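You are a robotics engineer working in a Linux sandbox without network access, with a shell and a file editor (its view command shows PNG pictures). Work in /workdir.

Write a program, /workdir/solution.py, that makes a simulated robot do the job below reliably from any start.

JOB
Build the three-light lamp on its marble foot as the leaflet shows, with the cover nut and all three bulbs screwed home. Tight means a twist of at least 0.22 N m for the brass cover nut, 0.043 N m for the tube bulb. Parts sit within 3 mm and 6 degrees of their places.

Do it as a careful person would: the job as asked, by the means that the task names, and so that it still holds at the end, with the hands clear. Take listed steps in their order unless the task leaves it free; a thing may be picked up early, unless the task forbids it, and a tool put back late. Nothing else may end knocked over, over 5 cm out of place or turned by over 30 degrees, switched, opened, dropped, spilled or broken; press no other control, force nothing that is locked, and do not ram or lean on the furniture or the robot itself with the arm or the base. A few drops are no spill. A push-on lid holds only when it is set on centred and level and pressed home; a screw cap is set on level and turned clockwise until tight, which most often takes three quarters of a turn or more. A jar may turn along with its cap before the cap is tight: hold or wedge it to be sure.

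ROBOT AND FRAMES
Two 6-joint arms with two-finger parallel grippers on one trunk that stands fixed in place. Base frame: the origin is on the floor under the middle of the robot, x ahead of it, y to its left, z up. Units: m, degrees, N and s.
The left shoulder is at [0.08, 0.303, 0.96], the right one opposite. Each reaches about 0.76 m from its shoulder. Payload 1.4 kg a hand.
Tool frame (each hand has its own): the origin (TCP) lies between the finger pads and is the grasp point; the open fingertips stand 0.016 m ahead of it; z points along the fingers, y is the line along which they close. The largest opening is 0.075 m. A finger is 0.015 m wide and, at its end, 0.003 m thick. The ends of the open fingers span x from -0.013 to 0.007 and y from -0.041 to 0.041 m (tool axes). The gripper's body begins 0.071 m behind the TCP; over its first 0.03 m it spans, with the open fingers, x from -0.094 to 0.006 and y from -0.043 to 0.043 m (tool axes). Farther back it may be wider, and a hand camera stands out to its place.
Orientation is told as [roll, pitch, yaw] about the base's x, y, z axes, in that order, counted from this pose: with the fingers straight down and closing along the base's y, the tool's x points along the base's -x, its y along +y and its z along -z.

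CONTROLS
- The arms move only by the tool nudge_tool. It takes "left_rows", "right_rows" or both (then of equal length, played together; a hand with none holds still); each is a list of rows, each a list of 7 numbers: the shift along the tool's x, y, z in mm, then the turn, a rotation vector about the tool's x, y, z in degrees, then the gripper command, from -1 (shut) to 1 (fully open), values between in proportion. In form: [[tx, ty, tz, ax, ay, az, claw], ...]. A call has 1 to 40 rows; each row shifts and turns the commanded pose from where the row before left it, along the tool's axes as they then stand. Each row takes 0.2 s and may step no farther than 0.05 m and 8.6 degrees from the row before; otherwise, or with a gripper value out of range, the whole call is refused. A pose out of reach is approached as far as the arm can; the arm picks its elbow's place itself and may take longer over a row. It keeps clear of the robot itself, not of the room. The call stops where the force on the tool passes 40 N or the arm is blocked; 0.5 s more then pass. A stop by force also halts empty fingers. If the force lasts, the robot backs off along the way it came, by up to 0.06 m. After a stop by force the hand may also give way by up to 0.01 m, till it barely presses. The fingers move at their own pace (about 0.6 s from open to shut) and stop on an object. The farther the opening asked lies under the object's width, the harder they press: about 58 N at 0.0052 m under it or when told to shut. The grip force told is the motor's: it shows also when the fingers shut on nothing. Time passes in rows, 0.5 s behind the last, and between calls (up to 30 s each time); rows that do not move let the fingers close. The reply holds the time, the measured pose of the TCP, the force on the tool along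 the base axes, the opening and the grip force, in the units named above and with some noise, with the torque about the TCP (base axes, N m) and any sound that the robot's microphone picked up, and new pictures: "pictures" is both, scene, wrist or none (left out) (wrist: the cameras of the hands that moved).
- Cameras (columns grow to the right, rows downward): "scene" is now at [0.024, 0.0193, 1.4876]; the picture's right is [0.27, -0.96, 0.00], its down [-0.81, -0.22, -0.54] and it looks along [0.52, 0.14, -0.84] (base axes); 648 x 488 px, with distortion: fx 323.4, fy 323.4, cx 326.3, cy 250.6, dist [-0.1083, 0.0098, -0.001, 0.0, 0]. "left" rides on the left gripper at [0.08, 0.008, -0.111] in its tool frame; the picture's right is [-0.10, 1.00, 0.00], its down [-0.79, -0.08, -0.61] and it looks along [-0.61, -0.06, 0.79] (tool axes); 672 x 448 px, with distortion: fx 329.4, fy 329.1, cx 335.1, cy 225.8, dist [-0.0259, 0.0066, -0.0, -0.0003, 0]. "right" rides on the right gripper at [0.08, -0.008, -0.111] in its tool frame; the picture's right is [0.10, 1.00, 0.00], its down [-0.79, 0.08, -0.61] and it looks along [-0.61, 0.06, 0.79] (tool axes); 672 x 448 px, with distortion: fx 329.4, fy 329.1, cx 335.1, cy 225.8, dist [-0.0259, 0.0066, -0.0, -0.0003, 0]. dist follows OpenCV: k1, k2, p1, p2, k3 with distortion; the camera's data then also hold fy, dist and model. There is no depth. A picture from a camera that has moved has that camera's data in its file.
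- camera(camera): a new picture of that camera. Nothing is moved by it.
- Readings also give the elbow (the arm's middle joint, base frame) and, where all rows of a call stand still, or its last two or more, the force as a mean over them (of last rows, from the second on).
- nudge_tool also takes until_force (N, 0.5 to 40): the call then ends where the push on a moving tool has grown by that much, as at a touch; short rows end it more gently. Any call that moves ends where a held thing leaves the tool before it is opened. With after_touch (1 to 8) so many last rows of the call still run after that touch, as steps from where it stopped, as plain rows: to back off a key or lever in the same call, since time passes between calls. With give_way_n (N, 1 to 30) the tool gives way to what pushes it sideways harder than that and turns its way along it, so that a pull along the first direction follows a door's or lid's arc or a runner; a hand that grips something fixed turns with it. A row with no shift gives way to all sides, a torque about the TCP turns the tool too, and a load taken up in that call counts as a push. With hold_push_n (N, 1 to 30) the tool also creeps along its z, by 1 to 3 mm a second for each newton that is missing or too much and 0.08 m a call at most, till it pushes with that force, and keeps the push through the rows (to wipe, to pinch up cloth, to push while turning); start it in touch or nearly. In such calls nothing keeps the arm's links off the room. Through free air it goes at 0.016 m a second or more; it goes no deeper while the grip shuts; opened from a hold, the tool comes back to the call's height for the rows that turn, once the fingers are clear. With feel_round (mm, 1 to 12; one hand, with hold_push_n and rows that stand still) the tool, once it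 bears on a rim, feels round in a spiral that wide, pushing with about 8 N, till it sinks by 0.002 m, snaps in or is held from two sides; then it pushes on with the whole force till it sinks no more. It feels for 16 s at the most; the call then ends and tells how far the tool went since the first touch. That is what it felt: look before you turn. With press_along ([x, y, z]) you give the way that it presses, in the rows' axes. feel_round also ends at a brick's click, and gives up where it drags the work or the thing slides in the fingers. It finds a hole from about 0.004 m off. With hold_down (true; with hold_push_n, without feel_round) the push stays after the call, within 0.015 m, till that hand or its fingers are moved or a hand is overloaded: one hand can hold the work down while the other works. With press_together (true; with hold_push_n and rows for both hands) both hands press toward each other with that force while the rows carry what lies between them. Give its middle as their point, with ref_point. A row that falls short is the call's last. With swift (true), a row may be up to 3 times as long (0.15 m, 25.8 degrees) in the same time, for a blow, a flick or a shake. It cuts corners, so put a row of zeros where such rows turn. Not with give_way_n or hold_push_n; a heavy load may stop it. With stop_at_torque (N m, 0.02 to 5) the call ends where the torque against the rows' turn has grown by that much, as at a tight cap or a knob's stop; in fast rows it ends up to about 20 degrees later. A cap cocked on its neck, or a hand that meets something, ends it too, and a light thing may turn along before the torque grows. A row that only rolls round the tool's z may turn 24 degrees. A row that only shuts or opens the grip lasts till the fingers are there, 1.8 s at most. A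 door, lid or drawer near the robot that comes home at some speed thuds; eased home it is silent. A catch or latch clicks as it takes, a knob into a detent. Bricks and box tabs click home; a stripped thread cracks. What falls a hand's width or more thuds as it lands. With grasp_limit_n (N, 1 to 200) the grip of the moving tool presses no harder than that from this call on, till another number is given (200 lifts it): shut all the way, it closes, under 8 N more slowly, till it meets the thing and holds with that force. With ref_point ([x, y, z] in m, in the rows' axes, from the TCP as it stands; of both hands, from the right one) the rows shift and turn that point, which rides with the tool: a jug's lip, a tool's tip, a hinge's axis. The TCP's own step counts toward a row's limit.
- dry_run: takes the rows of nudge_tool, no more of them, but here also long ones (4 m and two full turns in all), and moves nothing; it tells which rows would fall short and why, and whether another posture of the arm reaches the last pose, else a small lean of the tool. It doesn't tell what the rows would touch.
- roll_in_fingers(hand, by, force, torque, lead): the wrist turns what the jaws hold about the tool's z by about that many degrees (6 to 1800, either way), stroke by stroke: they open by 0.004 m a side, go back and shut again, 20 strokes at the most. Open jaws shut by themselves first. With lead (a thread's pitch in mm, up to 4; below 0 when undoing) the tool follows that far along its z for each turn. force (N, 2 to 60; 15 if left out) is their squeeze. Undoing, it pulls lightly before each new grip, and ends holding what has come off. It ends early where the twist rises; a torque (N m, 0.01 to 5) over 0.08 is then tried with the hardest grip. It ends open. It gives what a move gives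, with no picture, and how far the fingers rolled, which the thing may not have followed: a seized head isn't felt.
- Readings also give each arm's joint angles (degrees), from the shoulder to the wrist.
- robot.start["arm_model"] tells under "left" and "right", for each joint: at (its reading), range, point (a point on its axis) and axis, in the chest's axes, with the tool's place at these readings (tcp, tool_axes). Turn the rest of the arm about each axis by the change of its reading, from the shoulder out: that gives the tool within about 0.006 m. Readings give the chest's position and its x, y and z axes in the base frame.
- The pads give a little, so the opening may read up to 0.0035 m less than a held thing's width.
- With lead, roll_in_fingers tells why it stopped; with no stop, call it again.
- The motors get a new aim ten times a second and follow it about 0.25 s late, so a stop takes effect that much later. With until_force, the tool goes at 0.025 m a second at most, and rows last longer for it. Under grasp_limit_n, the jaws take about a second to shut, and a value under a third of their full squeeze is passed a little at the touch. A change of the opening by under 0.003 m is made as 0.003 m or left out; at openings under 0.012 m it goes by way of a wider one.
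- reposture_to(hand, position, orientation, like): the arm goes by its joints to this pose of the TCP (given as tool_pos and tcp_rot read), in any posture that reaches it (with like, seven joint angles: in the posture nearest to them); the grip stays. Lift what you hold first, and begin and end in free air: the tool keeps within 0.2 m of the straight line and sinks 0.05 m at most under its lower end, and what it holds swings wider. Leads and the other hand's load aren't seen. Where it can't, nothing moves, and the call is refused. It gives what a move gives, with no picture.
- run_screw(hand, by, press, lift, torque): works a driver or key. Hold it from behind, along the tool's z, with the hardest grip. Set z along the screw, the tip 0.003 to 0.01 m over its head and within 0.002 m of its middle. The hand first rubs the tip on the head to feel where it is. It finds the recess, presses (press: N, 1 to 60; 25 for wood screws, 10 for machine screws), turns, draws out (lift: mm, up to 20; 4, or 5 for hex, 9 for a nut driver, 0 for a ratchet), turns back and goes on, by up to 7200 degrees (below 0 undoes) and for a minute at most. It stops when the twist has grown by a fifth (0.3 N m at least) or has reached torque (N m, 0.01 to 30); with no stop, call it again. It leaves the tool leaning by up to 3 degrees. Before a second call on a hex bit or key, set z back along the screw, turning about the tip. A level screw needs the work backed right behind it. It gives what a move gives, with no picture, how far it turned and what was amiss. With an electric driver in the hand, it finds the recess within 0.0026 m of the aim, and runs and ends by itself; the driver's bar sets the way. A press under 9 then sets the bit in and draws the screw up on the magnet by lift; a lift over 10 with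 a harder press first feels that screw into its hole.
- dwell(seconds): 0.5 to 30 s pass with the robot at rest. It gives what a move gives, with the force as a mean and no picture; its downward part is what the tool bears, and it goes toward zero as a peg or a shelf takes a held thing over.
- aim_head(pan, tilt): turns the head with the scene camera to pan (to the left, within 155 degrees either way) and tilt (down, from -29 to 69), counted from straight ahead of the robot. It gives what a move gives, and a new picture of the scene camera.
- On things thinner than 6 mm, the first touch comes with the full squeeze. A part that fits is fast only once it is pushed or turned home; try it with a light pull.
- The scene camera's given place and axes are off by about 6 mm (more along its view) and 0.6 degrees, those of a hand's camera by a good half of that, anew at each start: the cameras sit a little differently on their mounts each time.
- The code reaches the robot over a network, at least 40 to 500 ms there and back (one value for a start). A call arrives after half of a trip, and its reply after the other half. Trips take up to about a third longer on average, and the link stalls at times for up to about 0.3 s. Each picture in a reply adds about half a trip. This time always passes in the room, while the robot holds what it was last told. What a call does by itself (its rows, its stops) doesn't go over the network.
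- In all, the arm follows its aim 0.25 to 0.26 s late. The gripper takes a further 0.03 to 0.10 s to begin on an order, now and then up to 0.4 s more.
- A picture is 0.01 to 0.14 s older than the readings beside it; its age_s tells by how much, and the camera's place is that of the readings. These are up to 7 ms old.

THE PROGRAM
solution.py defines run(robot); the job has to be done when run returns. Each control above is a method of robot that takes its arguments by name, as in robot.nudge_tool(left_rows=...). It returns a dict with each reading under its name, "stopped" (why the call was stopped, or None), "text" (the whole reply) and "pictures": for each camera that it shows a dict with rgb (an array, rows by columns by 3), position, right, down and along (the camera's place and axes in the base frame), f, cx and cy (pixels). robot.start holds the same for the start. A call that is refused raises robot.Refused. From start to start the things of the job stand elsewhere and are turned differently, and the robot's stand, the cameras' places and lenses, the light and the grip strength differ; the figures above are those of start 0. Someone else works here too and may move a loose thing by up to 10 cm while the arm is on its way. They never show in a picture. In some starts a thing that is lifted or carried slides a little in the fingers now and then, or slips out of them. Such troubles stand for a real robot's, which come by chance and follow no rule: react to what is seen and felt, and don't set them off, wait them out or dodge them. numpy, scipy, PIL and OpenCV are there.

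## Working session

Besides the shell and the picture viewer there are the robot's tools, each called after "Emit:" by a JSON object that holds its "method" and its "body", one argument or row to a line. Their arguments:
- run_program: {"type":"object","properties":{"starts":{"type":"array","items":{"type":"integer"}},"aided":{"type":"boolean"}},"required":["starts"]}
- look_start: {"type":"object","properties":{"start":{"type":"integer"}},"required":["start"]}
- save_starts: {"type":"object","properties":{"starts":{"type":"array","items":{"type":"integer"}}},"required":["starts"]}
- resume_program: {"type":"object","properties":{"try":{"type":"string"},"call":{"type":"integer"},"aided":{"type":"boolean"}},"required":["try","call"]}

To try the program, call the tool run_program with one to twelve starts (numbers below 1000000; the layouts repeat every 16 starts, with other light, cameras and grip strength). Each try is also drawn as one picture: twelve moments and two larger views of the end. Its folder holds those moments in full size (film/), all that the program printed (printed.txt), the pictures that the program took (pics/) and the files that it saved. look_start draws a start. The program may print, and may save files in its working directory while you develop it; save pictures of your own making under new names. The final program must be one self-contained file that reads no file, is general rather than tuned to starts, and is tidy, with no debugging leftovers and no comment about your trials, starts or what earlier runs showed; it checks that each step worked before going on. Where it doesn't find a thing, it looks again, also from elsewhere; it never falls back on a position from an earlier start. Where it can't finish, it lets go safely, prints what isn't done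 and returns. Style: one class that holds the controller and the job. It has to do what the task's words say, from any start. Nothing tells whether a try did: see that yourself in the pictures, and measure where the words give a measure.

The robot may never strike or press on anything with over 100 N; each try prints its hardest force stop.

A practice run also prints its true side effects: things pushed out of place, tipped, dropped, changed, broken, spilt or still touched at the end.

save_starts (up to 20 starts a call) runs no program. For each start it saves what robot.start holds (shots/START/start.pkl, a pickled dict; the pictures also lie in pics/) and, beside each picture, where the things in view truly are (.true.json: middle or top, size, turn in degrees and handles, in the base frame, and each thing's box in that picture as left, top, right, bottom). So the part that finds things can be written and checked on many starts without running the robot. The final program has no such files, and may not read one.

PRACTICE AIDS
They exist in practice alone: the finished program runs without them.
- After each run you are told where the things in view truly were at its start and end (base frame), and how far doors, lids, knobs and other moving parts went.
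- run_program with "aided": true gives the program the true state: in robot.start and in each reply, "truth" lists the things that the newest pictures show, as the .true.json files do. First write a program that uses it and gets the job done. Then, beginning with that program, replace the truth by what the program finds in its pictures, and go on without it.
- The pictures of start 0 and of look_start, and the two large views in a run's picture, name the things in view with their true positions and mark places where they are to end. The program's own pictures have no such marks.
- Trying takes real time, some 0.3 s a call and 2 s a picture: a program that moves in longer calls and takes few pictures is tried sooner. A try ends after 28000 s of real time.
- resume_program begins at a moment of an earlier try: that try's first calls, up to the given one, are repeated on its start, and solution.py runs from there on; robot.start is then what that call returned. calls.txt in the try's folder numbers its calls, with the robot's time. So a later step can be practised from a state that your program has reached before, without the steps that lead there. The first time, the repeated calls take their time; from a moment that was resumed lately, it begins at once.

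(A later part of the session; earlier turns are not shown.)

Emit:
{"method": "run_program", "body": {
  "starts": [137,138,140,141,142,143,144,149,150,151]
}}

```text
start 137: the program ran to its end; ended at 1589 s after 681 calls; force stops 0; side effects: none; picture: runs/043_start137/film.png
truly, at the start (base frame, m): marble lamp foot middle [0.497, 0.104, 0.799], turned -90.0 degrees; turned red column middle [0.328, 0.063, 0.769], turned 130.0 degrees; brass arm hub middle [0.32, -0.152, 0.751], turned -145.0 degrees; black lamp arm middle [0.282, -0.322, 0.78], turned -114.0 degrees; brass drip cup middle [0.4, 0.326, 0.745], turned 133.0 degrees; cream candle sleeve middle [0.324, 0.302, 0.765], turned -112.0 degrees; indigo candle shade middle [0.357, 0.557, 0.775], turned -4.0 degrees; black lamp arm middle [0.478, -0.124, 0.78], turned -73.0 degrees; brass drip cup middle [0.468, 0.235, 0.745], turned -59.0 degrees; cream candle sleeve middle [0.353, 0.427, 0.765], turned -158.0 degrees; indigo candle shade middle [0.525, 0.485, 0.775], turned -73.0 degrees; black lamp arm middle [0.558, -0.112, 0.78], turned 100.0 degrees; brass drip cup middle [0.555, 0.223, 0.745], turned -84.0 degrees; cream candle sleeve middle [0.374, 0.136, 0.765], turned 99.0 degrees; indigo candle shade middle [0.534, 0.344, 0.775], turned -83.0 degrees; brass cover nut middle [0.332, -0.027, 0.761], turned -158.0 degrees
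truly, at the end (base frame, m): marble lamp foot middle [0.374, -0.038, 0.799], turned -81.0 degrees; turned red column middle [0.374, -0.038, 0.793], turned 88.0 degrees; brass arm hub middle [0.374, -0.038, 0.833], turned -138.0 degrees; black lamp arm middle [0.433, -0.027, 0.87], turned 9.0 degrees; brass drip cup middle [0.344, -0.128, 0.861], turned 74.0 degrees; indigo candle shade middle [0.469, -0.022, 0.928], turned -52.0 degrees; black lamp arm middle [0.355, -0.094, 0.87], turned -109.0 degrees; cream candle sleeve middle [0.343, -0.128, 0.884], turned 103.0 degrees; indigo candle shade middle [0.343, -0.128, 0.928], turned -121.0 degrees; black lamp arm middle [0.333, 0.006, 0.87], turned 134.0 degrees; brass drip cup middle [0.468, -0.022, 0.861], turned -126.0 degrees; indigo candle shade middle [0.308, 0.03, 0.928], turned -132.0 degrees; brass cover nut middle [0.374, -0.038, 0.866], turned -166.0 degrees; tube bulb middle [0.309, 0.031, 0.925], turned -104.0 degrees; tube bulb middle [0.343, -0.128, 0.925], turned -46.0 degrees; tube bulb middle [0.468, -0.022, 0.925], turned 179.0 degrees
The lamp is built.

start 138: the program ran to its end; ended at 1886 s after 692 calls; force stops 0; side effects: none; picture: runs/043_start138/film.png
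truly, at the start (base frame, m): marble lamp foot middle [0.465, 0.057, 0.799], turned 98.0 degrees; turned red column middle [0.376, -0.255, 0.769], turned -42.0 degrees; brass arm hub middle [0.333, -0.053, 0.751], turned -123.0 degrees; black lamp arm middle [0.301, -0.229, 0.78], turned 80.0 degrees; brass drip cup middle [0.35, 0.255, 0.745], turned 132.0 degrees; cream candle sleeve middle [0.303, 0.614, 0.765], turned 86.0 degrees; indigo candle shade middle [0.322, 0.483, 0.775], turned -116.0 degrees; black lamp arm middle [0.466, -0.097, 0.78], turned 114.0 degrees; brass drip cup middle [0.379, 0.372, 0.745], turned 7.0 degrees; cream candle sleeve middle [0.328, 0.117, 0.765], turned -79.0 degrees; indigo candle shade middle [0.487, 0.524, 0.775], turned -166.0 degrees; black lamp arm middle [0.468, -0.247, 0.78], turned -86.0 degrees; brass drip cup middle [0.495, 0.254, 0.745], turned 165.0 degrees; cream candle sleeve middle [0.426, 0.172, 0.765], turned -107.0 degrees; indigo candle shade middle [0.484, 0.39, 0.775], turned -93.0 degrees; brass cover nut middle [0.248, -0.114, 0.761], turned 95.0 degrees
truly, at the end (base frame, m): marble lamp foot middle [0.344, -0.001, 0.799], turned 154.0 degrees; turned red column middle [0.345, -0.001, 0.793], turned 22.0 degrees; brass arm hub middle [0.344, -0.001, 0.833], turned -90.0 degrees; black lamp arm middle [0.374, 0.051, 0.87], turned 61.0 degrees; brass drip cup middle [0.391, 0.081, 0.861], turned 34.0 degrees; cream candle sleeve middle [0.392, -0.082, 0.884], turned 25.0 degrees; indigo candle shade middle [0.39, 0.081, 0.928], turned -115.0 degrees; black lamp arm middle [0.285, -0.002, 0.87], turned -178.0 degrees; indigo candle shade middle [0.25, -0.002, 0.928], turned 135.0 degrees; black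 lamp arm middle [0.375, -0.052, 0.87], turned -59.0 degrees; brass drip cup middle [0.393, -0.082, 0.861], turned 106.0 degrees; indigo candle shade middle [0.392, -0.083, 0.928], turned -141.0 degrees; brass cover nut middle [0.344, -0.001, 0.866], turned -22.0 degrees; tube bulb middle [0.25, -0.003, 0.925], turned 180.0 degrees; tube bulb middle [0.391, 0.082, 0.925], turned -18.0 degrees; tube bulb middle [0.393, -0.082, 0.925], turned -119.0 degrees
Setback: the bulb isn't where it was.
The lamp is built.

start 140: the program ran to its end; ended at 865 s after 311 calls; force stops 0; side effects: cl cup2 is still touched; picture: runs/043_start140/film.png
truly, at the start (base frame, m): marble lamp foot middle [0.483, 0.049, 0.799], turned 2.0 degrees; turned red column middle [0.424, -0.417, 0.769], turned 128.0 degrees; brass arm hub middle [0.442, -0.109, 0.751], turned -4.0 degrees; black lamp arm middle [0.409, -0.325, 0.78], turned -32.0 degrees; brass drip cup middle [0.337, -0.013, 0.745], turned -57.0 degrees; cream candle sleeve middle [0.366, 0.172, 0.765], turned -53.0 degrees; indigo candle shade middle [0.343, 0.534, 0.775], turned -54.0 degrees; black lamp arm middle [0.573, -0.138, 0.78], turned 88.0 degrees; brass drip cup middle [0.454, 0.178, 0.745], turned -105.0 degrees; cream candle sleeve middle [0.389, 0.273, 0.765], turned -58.0 degrees; indigo candle shade middle [0.493, 0.525, 0.775], turned 178.0 degrees; black lamp arm middle [0.506, -0.22, 0.78], turned -75.0 degrees; brass drip cup middle [0.557, 0.24, 0.745], turned -80.0 degrees; cream candle sleeve middle [0.302, 0.29, 0.765], turned -167.0 degrees; indigo candle shade middle [0.509, 0.369, 0.775], turned 15.0 degrees; brass cover nut middle [0.37, -0.155, 0.761], turned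 -90.0 degrees
truly, at the end (base frame, m): marble lamp foot middle [0.365, 0.011, 0.799], turned 113.0 degrees; turned red column middle [0.365, 0.01, 0.793], turned -119.0 degrees; brass arm hub middle [0.365, 0.011, 0.833], turned 81.0 degrees; black lamp arm middle [0.424, 0.002, 0.87], turned -8.0 degrees; brass drip cup middle [0.459, -0.003, 0.861], turned -65.0 degrees; cream candle sleeve middle [0.366, 0.172, 0.765], turned -53.0 degrees; indigo candle shade middle [0.343, 0.534, 0.775], turned -54.0 degrees; black lamp arm middle [0.328, -0.037, 0.87], turned -127.0 degrees; brass drip cup middle [0.454, 0.178, 0.745], turned -105.0 degrees; cream candle sleeve middle [0.389, 0.273, 0.765], turned -58.0 degrees; indigo candle shade middle [0.493, 0.525, 0.775], turned 178.0 degrees; black lamp arm middle [0.342, 0.066, 0.87], turned 112.0 degrees; brass drip cup middle [0.245, 0.348, 0.982], turned -67.0 degrees; cream candle sleeve middle [0.302, 0.29, 0.765], turned -167.0 degrees; indigo candle shade middle [0.509, 0.369, 0.775], turned 15.0 degrees; brass cover nut middle [0.365, 0.011, 0.866], turned -2.0 degrees
Setback: the cup has shifted in the fingers.
Setback: no way to move the cup.
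Setback: no way to move the cup.
Setback: no way to move the cup.
Setback: no way to move the cup.
Setback: no way to move the cup.
Setback: no way to move the cup.
Setback: no way to move the cup.
Not done: 2 x cup, 3 x sleeve, 3 x bulb, 3 x shade

start 141: the program ran to its end; ended at 1662 s after 659 calls; force stops 0; side effects: none; picture: runs/043_start141/film.png
truly, at the start (base frame, m): marble lamp foot middle [0.431, 0.076, 0.799], turned 173.0 degrees; turned red column middle [0.438, -0.426, 0.769], turned 50.0 degrees; brass arm hub middle [0.411, -0.166, 0.751], turned -105.0 degrees; black lamp arm middle [0.405, -0.247, 0.78], turned 176.0 degrees; brass drip cup middle [0.354, -0.077, 0.745], turned 51.0 degrees; cream candle sleeve middle [0.353, 0.32, 0.765], turned -108.0 degrees; indigo candle shade middle [0.363, 0.544, 0.775], turned 79.0 degrees; black lamp arm middle [0.551, -0.16, 0.78], turned -48.0 degrees; brass drip cup middle [0.403, 0.226, 0.745], turned 3.0 degrees; cream candle sleeve middle [0.343, 0.445, 0.765], turned -31.0 degrees; indigo candle shade middle [0.519, 0.487, 0.775], turned -115.0 degrees; black lamp arm middle [0.449, -0.328, 0.78], turned -49.0 degrees; brass drip cup middle [0.555, 0.209, 0.745], turned -115.0 degrees; cream candle sleeve middle [0.473, 0.225, 0.765], turned 72.0 degrees; indigo candle shade middle [0.538, 0.329, 0.775], turned -100.0 degrees; brass cover nut middle [0.452, -0.059, 0.761], turned -94.0 degrees
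truly, at the end (base frame, m): marble lamp foot middle [0.362, 0.039, 0.799], turned -77.0 degrees; turned red column middle [0.362, 0.039, 0.793], turned 102.0 degrees; brass arm hub middle [0.362, 0.039, 0.833], turned -158.0 degrees; black lamp arm middle [0.34, 0.095, 0.87], turned 111.0 degrees; brass drip cup middle [0.304, -0.035, 0.861], turned 24.0 degrees; cream candle sleeve middle [0.456, 0.026, 0.884], turned -176.0 degrees; indigo candle shade middle [0.456, 0.025, 0.928], turned 40.0 degrees; black lamp arm middle [0.325, -0.008, 0.87], turned -128.0 degrees; brass drip cup middle [0.456, 0.026, 0.861], turned -35.0 degrees; indigo candle shade middle [0.328, 0.126, 0.928], turned -142.0 degrees; black lamp arm middle [0.421, 0.031, 0.87], turned -8.0 degrees; cream candle sleeve middle [0.304, -0.036, 0.884], turned -27.0 degrees; indigo candle shade middle [0.304, -0.037, 0.928], turned -168.0 degrees; brass cover nut middle [0.362, 0.039, 0.866], turned -107.0 degrees; tube bulb middle [0.304, -0.036, 0.925], turned 133.0 degrees; tube bulb middle [0.328, 0.127, 0.925], turned -115.0 degrees
Setback: the foot isn't where it was.
Setback: the bulb isn't where it was.
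The lamp is built.

start 142: the program ran to its end; ended at 1653 s after 670 calls; force stops 0; side effects: none; picture: runs/043_start142/film.png
truly, at the start (base frame, m): marble lamp foot middle [0.47, 0.046, 0.799], turned -93.0 degrees; turned red column middle [0.404, -0.171, 0.769], turned -93.0 degrees; brass arm hub middle [0.442, -0.083, 0.751], turned -153.0 degrees; black lamp arm middle [0.323, -0.167, 0.78], turned -91.0 degrees; brass drip cup middle [0.321, 0.266, 0.745], turned -176.0 degrees; cream candle sleeve middle [0.367, 0.349, 0.765], turned -110.0 degrees; indigo candle shade middle [0.295, 0.486, 0.775], turned -22.0 degrees; black lamp arm middle [0.265, -0.246, 0.78], turned -105.0 degrees; brass drip cup middle [0.333, 0.131, 0.745], turned -171.0 degrees; cream candle sleeve middle [0.253, 0.289, 0.765], turned -177.0 degrees; indigo candle shade middle [0.451, 0.504, 0.775], turned -107.0 degrees; black lamp arm middle [0.289, 0.029, 0.78], turned 87.0 degrees; brass drip cup middle [0.465, 0.173, 0.745], turned 160.0 degrees; cream candle sleeve middle [0.266, 0.371, 0.765], turned 142.0 degrees; indigo candle shade middle [0.469, 0.372, 0.775], turned 176.0 degrees; brass cover nut middle [0.39, -0.357, 0.761], turned -81.0 degrees
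truly, at the end (base frame, m): marble lamp foot middle [0.346, 0.012, 0.799], turned -75.0 degrees; turned red column middle [0.346, 0.012, 0.793], turned -80.0 degrees; brass arm hub middle [0.346, 0.012, 0.833], turned -138.0 degrees; black lamp arm middle [0.306, 0.056, 0.87], turned 133.0 degrees; cream candle sleeve middle [0.439, 0.033, 0.884], turned -146.0 degrees; indigo candle shade middle [0.282, 0.081, 0.928], turned -67.0 degrees; black lamp arm middle [0.328, -0.045, 0.87], turned -107.0 degrees; brass drip cup middle [0.319, -0.078, 0.861], turned -159.0 degrees; indigo candle shade middle [0.318, -0.079, 0.928], turned -165.0 degrees; black lamp arm middle [0.405, 0.025, 0.87], turned 12.0 degrees; brass drip cup middle [0.439, 0.033, 0.861], turned 122.0 degrees; cream candle sleeve middle [0.319, -0.078, 0.884], turned -9.0 degrees; indigo candle shade middle [0.44, 0.032, 0.928], turned 138.0 degrees; brass cover nut middle [0.346, 0.012, 0.866], turned -84.0 degrees; tube bulb middle [0.439, 0.032, 0.925], turned 132.0 degrees; tube bulb middle [0.318, -0.078, 0.925], turned -76.0 degrees
Setback: the foot isn't where it was.
The lamp is built.

start 143: the program ran to its end; ended at 1625 s after 675 calls; force stops 0; side effects: none; picture: runs/043_start143/film.png
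truly, at the start (base frame, m): marble lamp foot middle [0.472, 0.03, 0.799], turned 90.0 degrees; turned red column middle [0.58, -0.043, 0.769], turned 92.0 degrees; brass arm hub middle [0.305, -0.107, 0.751], turned 84.0 degrees; black lamp arm middle [0.47, -0.399, 0.78], turned 9.0 degrees; brass drip cup middle [0.333, -0.01, 0.745], turned 177.0 degrees; cream candle sleeve middle [0.327, 0.284, 0.765], turned 31.0 degrees; indigo candle shade middle [0.342, 0.506, 0.775], turned -88.0 degrees; black lamp arm middle [0.497, -0.137, 0.78], turned 175.0 degrees; brass drip cup middle [0.461, 0.215, 0.745], turned -87.0 degrees; cream candle sleeve middle [0.317, 0.378, 0.765], turned 155.0 degrees; indigo candle shade middle [0.477, 0.54, 0.775], turned -56.0 degrees; black lamp arm middle [0.489, -0.233, 0.78], turned -98.0 degrees; brass drip cup middle [0.548, 0.236, 0.745], turned -52.0 degrees; cream candle sleeve middle [0.449, 0.142, 0.765], turned 68.0 degrees; indigo candle shade middle [0.464, 0.351, 0.775], turned 96.0 degrees; brass cover nut middle [0.351, 0.151, 0.761], turned 107.0 degrees
truly, at the end (base frame, m): marble lamp foot middle [0.365, -0.012, 0.799], turned 90.0 degrees; turned red column middle [0.364, -0.012, 0.793], turned 92.0 degrees; brass arm hub middle [0.365, -0.012, 0.833], turned 90.0 degrees; black lamp arm middle [0.425, -0.014, 0.87], turned -3.0 degrees; brass drip cup middle [0.46, -0.015, 0.861], turned -149.0 degrees; indigo candle shade middle [0.319, 0.072, 0.928], turned -130.0 degrees; black lamp arm middle [0.336, 0.041, 0.87], turned 117.0 degrees; brass drip cup middle [0.315, -0.092, 0.861], turned 149.0 degrees; cream candle sleeve middle [0.459, -0.015, 0.884], turned 51.0 degrees; indigo candle shade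 middle [0.315, -0.093, 0.928], turned -108.0 degrees; black lamp arm middle [0.333, -0.063, 0.87], turned -123.0 degrees; cream candle sleeve middle [0.315, -0.092, 0.884], turned 5.0 degrees; indigo candle shade middle [0.459, -0.014, 0.928], turned 54.0 degrees; brass cover nut middle [0.365, -0.012, 0.866], turned 97.0 degrees; tube bulb middle [0.314, -0.092, 0.925], turned -92.0 degrees; tube bulb middle [0.32, 0.072, 0.925], turned -73.0 degrees
Setback: the bulb slipped out of the fingers.
The lamp is built.

start 144: the program ran to its end; ended at 1582 s after 643 calls; force stops 0; side effects: none; picture: runs/043_start144/film.png
truly, at the start (base frame, m): marble lamp foot middle [0.459, 0.216, 0.799], turned 2.0 degrees; turned red column middle [0.319, -0.221, 0.769], turned 145.0 degrees; brass arm hub middle [0.356, 0.088, 0.751], turned 32.0 degrees; black lamp arm middle [0.411, -0.098, 0.78], turned -129.0 degrees; brass drip cup middle [0.338, 0.5, 0.745], turned -7.0 degrees; cream candle sleeve middle [0.291, 0.326, 0.765], turned -117.0 degrees; indigo candle shade middle [0.32, 0.6, 0.775], turned -90.0 degrees; black lamp arm middle [0.506, 0.033, 0.78], turned -4.0 degrees; brass drip cup middle [0.379, 0.349, 0.745], turned 33.0 degrees; cream candle sleeve middle [0.317, 0.73, 0.765], turned -89.0 degrees; indigo candle shade middle [0.472, 0.597, 0.775], turned -110.0 degrees; black lamp arm middle [0.239, 0.117, 0.78], turned -114.0 degrees; brass drip cup middle [0.497, 0.362, 0.745], turned -64.0 degrees; cream candle sleeve middle [0.328, 0.245, 0.765], turned 114.0 degrees; indigo candle shade middle [0.476, 0.466, 0.775], turned -92.0 degrees; brass cover nut middle [0.304, -0.052, 0.761], turned 99.0 degrees
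truly, at the end (base frame, m): marble lamp foot middle [0.345, -0.031, 0.799], turned 10.0 degrees; turned red column middle [0.345, -0.031, 0.793], turned 156.0 degrees; brass arm hub middle [0.345, -0.031, 0.833], turned 99.0 degrees; black lamp arm middle [0.309, 0.017, 0.87], turned 126.0 degrees; cream candle sleeve middle [0.44, -0.02, 0.884], turned -111.0 degrees; indigo candle shade middle [0.29, 0.044, 0.928], turned -125.0 degrees; black lamp arm middle [0.405, -0.024, 0.87], turned 6.0 degrees; brass drip cup middle [0.44, -0.021, 0.861], turned -11.0 degrees; cream candle sleeve middle [0.307, -0.118, 0.884], turned 157.0 degrees; indigo candle shade middle [0.44, -0.019, 0.928], turned -153.0 degrees; black lamp arm middle [0.321, -0.086, 0.87], turned -114.0 degrees; brass drip cup middle [0.308, -0.118, 0.861], turned -129.0 degrees; indigo candle shade middle [0.307, -0.119, 0.928], turned -153.0 degrees; brass cover nut middle [0.345, -0.031, 0.866], turned -170.0 degrees; tube bulb middle [0.289, 0.045, 0.925], turned -59.0 degrees; tube bulb middle [0.307, -0.118, 0.925], turned -18.0 degrees
The lamp is built.

start 149: the program ran to its end; ended at 1695 s after 661 calls; force stops 0; side effects: none; picture: runs/043_start149/film.png
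truly, at the start (base frame, m): marble lamp foot middle [0.466, 0.114, 0.799], turned 92.0 degrees; turned red column middle [0.249, 0.016, 0.769], turned -8.0 degrees; brass arm hub middle [0.377, -0.354, 0.751], turned 163.0 degrees; black lamp arm middle [0.312, -0.25, 0.78], turned -158.0 degrees; brass drip cup middle [0.377, 0.302, 0.745], turned -13.0 degrees; cream candle sleeve middle [0.348, 0.186, 0.765], turned 165.0 degrees; indigo candle shade middle [0.308, 0.566, 0.775], turned -32.0 degrees; black lamp arm middle [0.315, 0.021, 0.78], turned 94.0 degrees; brass drip cup middle [0.452, 0.586, 0.745], turned -77.0 degrees; cream candle sleeve middle [0.288, 0.319, 0.765], turned -92.0 degrees; indigo candle shade middle [0.477, 0.481, 0.775], turned -85.0 degrees; black lamp arm middle [0.393, -0.059, 0.78], turned 120.0 degrees; brass drip cup middle [0.48, 0.229, 0.745], turned -83.0 degrees; cream candle sleeve middle [0.255, 0.204, 0.765], turned 96.0 degrees; indigo candle shade middle [0.478, 0.342, 0.775], turned -86.0 degrees; brass cover nut middle [0.5, -0.101, 0.761], turned 12.0 degrees
truly, at the end (base frame, m): marble lamp foot middle [0.348, 0.068, 0.799], turned 100.0 degrees; turned red column middle [0.348, 0.069, 0.793], turned 1.0 degrees; brass arm hub middle [0.348, 0.069, 0.833], turned -20.0 degrees; black lamp arm middle [0.309, 0.114, 0.87], turned 131.0 degrees; brass drip cup middle [0.441, 0.087, 0.861], turned -2.0 degrees; indigo candle shade middle [0.442, 0.086, 0.928], turned -91.0 degrees; black lamp arm middle [0.329, 0.012, 0.87], turned -108.0 degrees; brass drip cup middle [0.318, -0.021, 0.861], turned 175.0 degrees; indigo candle shade middle [0.285, 0.14, 0.928], turned -113.0 degrees; black lamp arm middle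 [0.407, 0.08, 0.87], turned 11.0 degrees; indigo candle shade middle [0.318, -0.022, 0.928], turned -134.0 degrees; brass cover nut middle [0.348, 0.068, 0.866], turned 4.0 degrees; tube bulb middle [0.318, -0.021, 0.925], turned -91.0 degrees; tube bulb middle [0.286, 0.14, 0.925], turned -63.0 degrees; tube bulb middle [0.441, 0.087, 0.925], turned -129.0 degrees; three-hole bulb holder middle [0.525, -0.265, 0.75], turned -90.0 degrees
The lamp is built.

start 150: the program ran to its end; ended at 1734 s after 670 calls; force stops 0; side effects: none; picture: runs/043_start150/film.png
truly, at the start (base frame, m): marble lamp foot middle [0.504, 0.19, 0.799], turned 74.0 degrees; turned red column middle [0.462, -0.143, 0.769], turned -97.0 degrees; brass arm hub middle [0.489, -0.005, 0.751], turned 86.0 degrees; black lamp arm middle [0.378, 0.046, 0.78], turned -157.0 degrees; brass drip cup middle [0.351, 0.515, 0.745], turned 156.0 degrees; cream candle sleeve middle [0.331, 0.397, 0.765], turned 177.0 degrees; indigo candle shade middle [0.391, 0.626, 0.775], turned 80.0 degrees; black lamp arm middle [0.324, -0.251, 0.78], turned 92.0 degrees; brass drip cup middle [0.434, 0.341, 0.745], turned -14.0 degrees; cream candle sleeve middle [0.345, 0.132, 0.765], turned 9.0 degrees; indigo candle shade middle [0.533, 0.65, 0.775], turned -48.0 degrees; black lamp arm middle [0.479, -0.22, 0.78], turned -157.0 degrees; brass drip cup middle [0.533, 0.348, 0.745], turned -103.0 degrees; cream candle sleeve middle [0.285, 0.262, 0.765], turned 126.0 degrees; indigo candle shade middle [0.528, 0.486, 0.775], turned -106.0 degrees; brass cover nut middle [0.336, -0.145, 0.761], turned -160.0 degrees
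truly, at the end (base frame, m): marble lamp foot middle [0.364, -0.02, 0.799], turned 172.0 degrees; turned red column middle [0.364, -0.02, 0.793], turned -58.0 degrees; brass arm hub middle [0.365, -0.02, 0.833], turned 69.0 degrees; black lamp arm middle [0.357, 0.039, 0.87], turned 97.0 degrees; brass drip cup middle [0.453, -0.054, 0.861], turned 126.0 degrees; cream candle sleeve middle [0.29, -0.077, 0.884], turned 34.0 degrees; indigo candle shade middle [0.453, -0.055, 0.928], turned 49.0 degrees; black lamp arm middle [0.317, -0.056, 0.87], turned -143.0 degrees; cream candle sleeve middle [0.453, -0.054, 0.884], turned 69.0 degrees; indigo candle shade middle [0.29, -0.076, 0.928], turned 171.0 degrees; black lamp arm middle [0.42, -0.041, 0.87], turned -21.0 degrees; brass drip cup middle [0.29, -0.077, 0.861], turned 143.0 degrees; indigo candle shade middle [0.353, 0.073, 0.928], turned -139.0 degrees; brass cover nut middle [0.364, -0.02, 0.866], turned 129.0 degrees; tube bulb middle [0.289, -0.077, 0.925], turned -4.0 degrees; tube bulb middle [0.453, -0.054, 0.925], turned -77.0 degrees
Setback: the bulb lies otherwise than was thought.
Setback: the bulb lies otherwise than was thought.
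The lamp is built.

start 151: the program ran to its end; ended at 1563 s after 662 calls; force stops 0; side effects: none; picture: runs/043_start151/film.png
truly, at the start (base frame, m): marble lamp foot middle [0.416, 0.023, 0.799], turned 4.0 degrees; turned red column middle [0.196, -0.156, 0.769], turned 97.0 degrees; brass arm hub middle [0.364, -0.155, 0.751], turned -97.0 degrees; black lamp arm middle [0.278, -0.267, 0.78], turned 16.0 degrees; brass drip cup middle [0.241, 0.283, 0.745], turned -87.0 degrees; cream candle sleeve middle [0.428, 0.158, 0.765], turned -87.0 degrees; indigo candle shade middle [0.246, 0.531, 0.775], turned 171.0 degrees; black lamp arm middle [0.264, 0.021, 0.78], turned 155.0 degrees; brass drip cup middle [0.354, 0.197, 0.745], turned -57.0 degrees; cream candle sleeve middle [0.248, 0.164, 0.765], turned 123.0 degrees; indigo candle shade middle [0.418, 0.55, 0.775], turned -133.0 degrees; black lamp arm middle [0.306, -0.372, 0.78], turned -178.0 degrees; brass drip cup middle [0.457, 0.249, 0.745], turned -75.0 degrees; cream candle sleeve middle [0.356, 0.274, 0.765], turned 30.0 degrees; indigo candle shade middle [0.388, 0.412, 0.775], turned -91.0 degrees; brass cover nut middle [0.273, -0.11, 0.761], turned 5.0 degrees
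truly, at the end (base frame, m): marble lamp foot middle [0.341, 0.031, 0.799], turned 111.0 degrees; turned red column middle [0.341, 0.031, 0.793], turned -118.0 degrees; brass arm hub middle [0.341, 0.031, 0.833], turned -40.0 degrees; black lamp arm middle [0.4, 0.021, 0.87], turned -9.0 degrees; brass drip cup middle [0.28, -0.041, 0.861], turned -7.0 degrees; indigo candle shade middle [0.307, 0.12, 0.928], turned 141.0 degrees; black lamp arm middle [0.32, 0.087, 0.87], turned 111.0 degrees; brass drip cup middle [0.434, 0.016, 0.861], turned 17.0 degrees; indigo candle shade middle [0.279, -0.042, 0.928], turned 158.0 degrees; black lamp arm middle [0.302, -0.014, 0.87], turned -130.0 degrees; cream candle sleeve middle [0.434, 0.016, 0.884], turned -13.0 degrees; indigo candle shade middle [0.435, 0.016, 0.928], turned -170.0 degrees; brass cover nut middle [0.341, 0.031, 0.866], turned -17.0 degrees; tube bulb middle [0.307, 0.12, 0.925], turned -83.0 degrees; tube bulb middle [0.434, 0.016, 0.925], turned -58.0 degrees; tube bulb middle [0.279, -0.041, 0.925], turned -48.0 degrees
Setback: the arm slipped out of the fingers.
Setback: the bulb lies otherwise than was thought.
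Setback: the bulb lies otherwise than was thought.
The lamp is built.
```

```bash
cd /workdir; ls runs/043_start140 runs/043_start140/film; cat runs/043_start140/printed.txt; tail -60 runs/043_start140/calls.txt | cut -c1-200; cat tmp/pp.py
```

```text
runs/043_start140:
calls.txt
film
film.png
pics
printed.txt
solution.py

runs/043_start140/film:
00_0s.png
01_32s.png
02_87s.png
03_111s.png
04_148s.png
05_191s.png
06_262s.png
07_346s.png
08_428s.png
09_540s.png
10_703s.png
11_865s.png
Setback: the cup has shifted in the fingers.
Setback: no way to move the cup.
Setback: no way to move the cup.
Setback: no way to move the cup.
Setback: no way to move the cup.
Setback: no way to move the cup.
Setback: no way to move the cup.
Setback: no way to move the cup.
Not done: 2 x cup, 3 x sleeve, 3 x bulb, 3 x shade
252 686.8 s nudge_tool
253 690.3 s nudge_tool
254 693.4 s nudge_tool
255 698.5 s nudge_tool
256 699.6 s nudge_tool
257 703.1 s nudge_tool
258 705.1 s nudge_tool
259 709.3 s nudge_tool
260 710.4 s nudge_tool
261 713.1 s nudge_tool
262 715.0 s nudge_tool
263 716.1 s nudge_tool
264 717.2 s nudge_tool
265 718.5 s nudge_tool
266 719.6 s nudge_tool
267 721.3 s nudge_tool
268 728.1 s nudge_tool
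269 731.6 s nudge_tool
270 735.2 s nudge_tool
271 737.7 s nudge_tool
272 737.8 s camera
273 739.7 s nudge_tool
274 742.0 s nudge_tool
275 744.0 s nudge_tool
276 748.6 s nudge_tool
277 751.5 s nudge_tool
278 756.0 s nudge_tool
279 756.2 s camera
280 756.5 s camera
281 759.5 s nudge_tool
282 759.7 s dry_run
283 761.8 s nudge_tool
284 764.6 s nudge_tool
285 765.8 s nudge_tool
286 767.5 s nudge_tool
287 767.8 s camera
288 773.3 s nudge_tool
289 776.6 s nudge_tool
290 780.2 s nudge_tool
291 782.7 s nudge_tool
292 782.9 s camera
293 784.7 s nudge_tool
294 787.0 s nudge_tool
295 789.2 s nudge_tool
296 793.1 s nudge_tool
297 796.0 s nudge_tool
298 799.7 s nudge_tool
299 799.9 s camera
300 800.2 s camera
301 803.1 s nudge_tool
302 803.3 s dry_run
303 805.6 s nudge_tool
304 812.8 s nudge_tool
305 816.3 s nudge_tool
306 820.5 s nudge_tool
307 823.0 s nudge_tool
308 825.8 s nudge_tool
309 826.0 s camera
310 830.9 s nudge_tool
311 864.5 s nudge_tool
"""pictures of a final run: run from to cols [step] ; or run list cols"""
import sys;sys.path.insert(0,'/workdir')
import cv2,numpy as np,glob,re
from mont import tag
run=glob.glob('/workdir/runs/'+sys.argv[1]+'*')[0];cols=int(sys.argv[3])
fs=[(int(re.search(r'(\d+)_(\w+)\.png',f).group(1)),f) for f in sorted(glob.glob(run+'/pics/*.png')) if 'scene' not in f]
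if '-' in sys.argv[2]:
    a,b=map(int,sys.argv[2].split('-'));fs=[x for x in fs if a<=x[0]<=b]
else:
    w=[int(x) for x in sys.argv[2].split(',')];fs=[x for x in fs if x[0] in w]
ims=[]
for n,f in fs:
    im=cv2.imread(f)[::-1,::-1].copy();w=1344//cols;im=cv2.resize(im,(w,im.shape[0]*w//im.shape[1]),interpolation=cv2.INTER_AREA)
    ims.append(tag((255*(im/255.)**.7).astype(np.uint8),f.split('/')[-1][:-4]))
while len(ims)%cols: ims.append(ims[0]*0)
cv2.imwrite('/workdir/tmp/a.png',np.vstack([np.hstack(ims[i:i+cols]) for i in range(0,len(ims),cols)]));print(len(fs))
```

```bash
cd /workdir && cat src/h_job.py
```

```text
    # ------------------------------------------------------------ the job

    def follow(self, part, leg):
        """Takes a thing, if it isn't held yet, and does a leg of its way that ends off the lamp."""
        if not np.isfinite(leg.cost):
            raise Setback(f"no way to move the {part.kind}")
        self.say("leg", part.kind, leg.way, leg.hand, leg.cost)  #D
        if not part.hand:
            self.take(part, leg.hand, leg.hold)
        if leg.way == "table":
            self.set_down(part, leg.T)
        elif leg.way == "air":
            self.hand_over(part, leg)

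    def clear(self, part):
        """Moves a part out of the lamp's way."""
        starts = self.start_holds(part)
        ends = {hand: np.where(HOLDS[part.kind].builds, 0, np.inf) for hand in HANDS}
        part.cleared = True
        self.follow(part, self.best_leg(self.plan_relays(part, starts, ends), starts))

    def make_room(self, part):
        """Moves the nearest loose part away from one that can't be taken, or has that looked at again and pushed free."""
        skin = cKDTree(carry(part.T, SHAPES[part.kind].skin))
        near = [(skin.query(carry(other.T, SHAPES[other.kind].skin))[0].min(), other)
                for kind in SEATS for other in self.loose(kind) if other is not part]
        for gap, other in sorted(near, key=lambda pair: pair[0]):
            if gap < 0.04 and self.start_holds(other):
                self.clear(other)
                raise Setback(f"the {other.kind} stood too near the {part.kind}")
        if self.setbacks > 1:
            self.push_away(part)
        self.lose(part, "can't be taken as it seemed to lie")

    def place_foot(self, foot):
        if norm(foot.T[:2, 3] - self.site[:2, 3]) > 0.02 and not self.lamp():
            starts, room, legs = self.start_holds(foot), self.room(but=[foot]), []
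            for hand, start in starts.items():
                ends = self.hold_costs(hand, "foot", self.site, BACK, room, building=True).reshape(-1, 36)
                tilts, spins = np.divmod(start.index, 36)
                turns = np.arange(-17, 19)
                costs = start.costs[:, None] + ends[tilts[:, None], (spins[:, None] + turns) % 36] + (turns / 9) ** 2
                k, turn = np.unravel_index(costs.argmin(), costs.shape)
                legs.append(Record(way="table", hand=hand, hold=k, cost=costs.min(), T=self.site @ SPINS[turns[turn]]))
            self.follow(foot, self.best_leg(legs, starts))
        foot.stack, foot.perch, foot.tight = STEM, np.eye(4), True
        self.move_lamp(pose(foot.T[:3, 3] - self.site[:3, 3]))

    def bring(self, kind, stack):
        """Does the next leg of the way of a part to its seat."""
        parts = [part for part in self.loose(kind) if part.hand] or self.loose(kind)
        seat = self.seat(kind, stack)
        ends = self.end_holds(parts[0], seat)
        for detours in (False, True):
            leg, part = min([(self.plan_move(part, seat, ends, detours), part) for part in parts], key=lambda pair: pair[0].cost)
            if leg.cost < 6:
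                break
        if not (np.isfinite(leg.cost) or part.hand):
            self.make_room(part)
        self.follow(part, leg)
        if leg.way == "direct":
            self.mark(f"mount {kind} {stack}")  #D
            self.mount(part, stack)

    def open_places(self):
        """The kinds and stacks of the parts that aren't home yet, in the leaflet's order, far arms first."""
        stacks = sorted(range(3), key=lambda stack: -round(self.seat("arm", stack)[0, 3], 1)) + [STEM]
        return [(kind, stack) for kind in ["foot", *SEATS] for stack in stacks
                if stack in stacks_of(kind) and not ((part := self.mounted(kind, stack)) and part.tight)]

    def next_step(self):
        kind, stack = self.open_places()[0]
        self.mark(f"{kind} {stack}")  #D
        if self.traces or not (self.mounted(kind, stack) or self.loose(kind)):
            self.seek({kind})
        elif part := self.mounted(kind, stack):
            self.tighten(part)
        elif kind != "foot":
            self.bring(kind, stack)
        else:
            foot = self.loose("foot")[0]
            parts = [part for part in self.parts if part.kind in SEATS and not (foot.hand or self.lamp())]
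            part = next((part for part in parts if part.hand), None) or next(
                (part for part in parts if not part.cleared and self.in_the_way(part)), None)
            self.clear(part) if part else self.place_foot(foot)

    def recover(self):
        """Brings empty hands away from whatever they were at."""
        empty = [hand for hand in HANDS if not self.held(hand)]
        for hand in empty:
            here, back = hand_gaps(self.room(), hand, self.tool(hand) @ pose([(0, 0, 0), (0, 0, -BACK)]), self.width(hand))
            if self.opening[hand] < 0.07 or here < min(back, 0.015):
                self.draw_back(hand, self.opening[hand] or min(self.width(hand) + 0.02, WIDE))
        for hand in empty + empty:
            with suppress(Setback):
                self.park(hand)

    def leave(self):
        """Puts down what is still held, and takes the hands clear."""
        for hand in HANDS:
            with suppress(Setback):
                if part := self.held(hand):
                    self.clear(part)
            with suppress(Setback):
                self.park(hand)

    def work(self):
        left = np.inf
        while self.open_places() and self.setbacks < LIMIT:
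            try:
                self.next_step()
            except (Setback, self.robot.Refused) as setback:
                print(f"Setback: {setback}.")
                self.say("SETBACK", setback)  #D
                self.setbacks += 1
                self.recover()
            if len(self.open_places()) < left:
                self.setbacks, left = 0, len(self.open_places())

    def build(self):
        self.survey()
        for _ in range(2):
            with suppress(Setback):
                if (kinds := self.missing().keys() - {"block"}) or self.traces:
                    self.seek(kinds)
        if not self.loose("foot"):
            print("Not done: the lamp's foot wasn't found.")
            return
        self.site = self.plan_site()
        self.work()
        self.leave()
        self.mark("end")  #D
        left = Counter(kind for kind, _ in self.open_places())
        print("Not done: " + ", ".join(f"{count} x {kind}" for kind, count in left.items()) if left else "The lamp is built.")


def run(robot):
    LampBuilder(robot).build()
```

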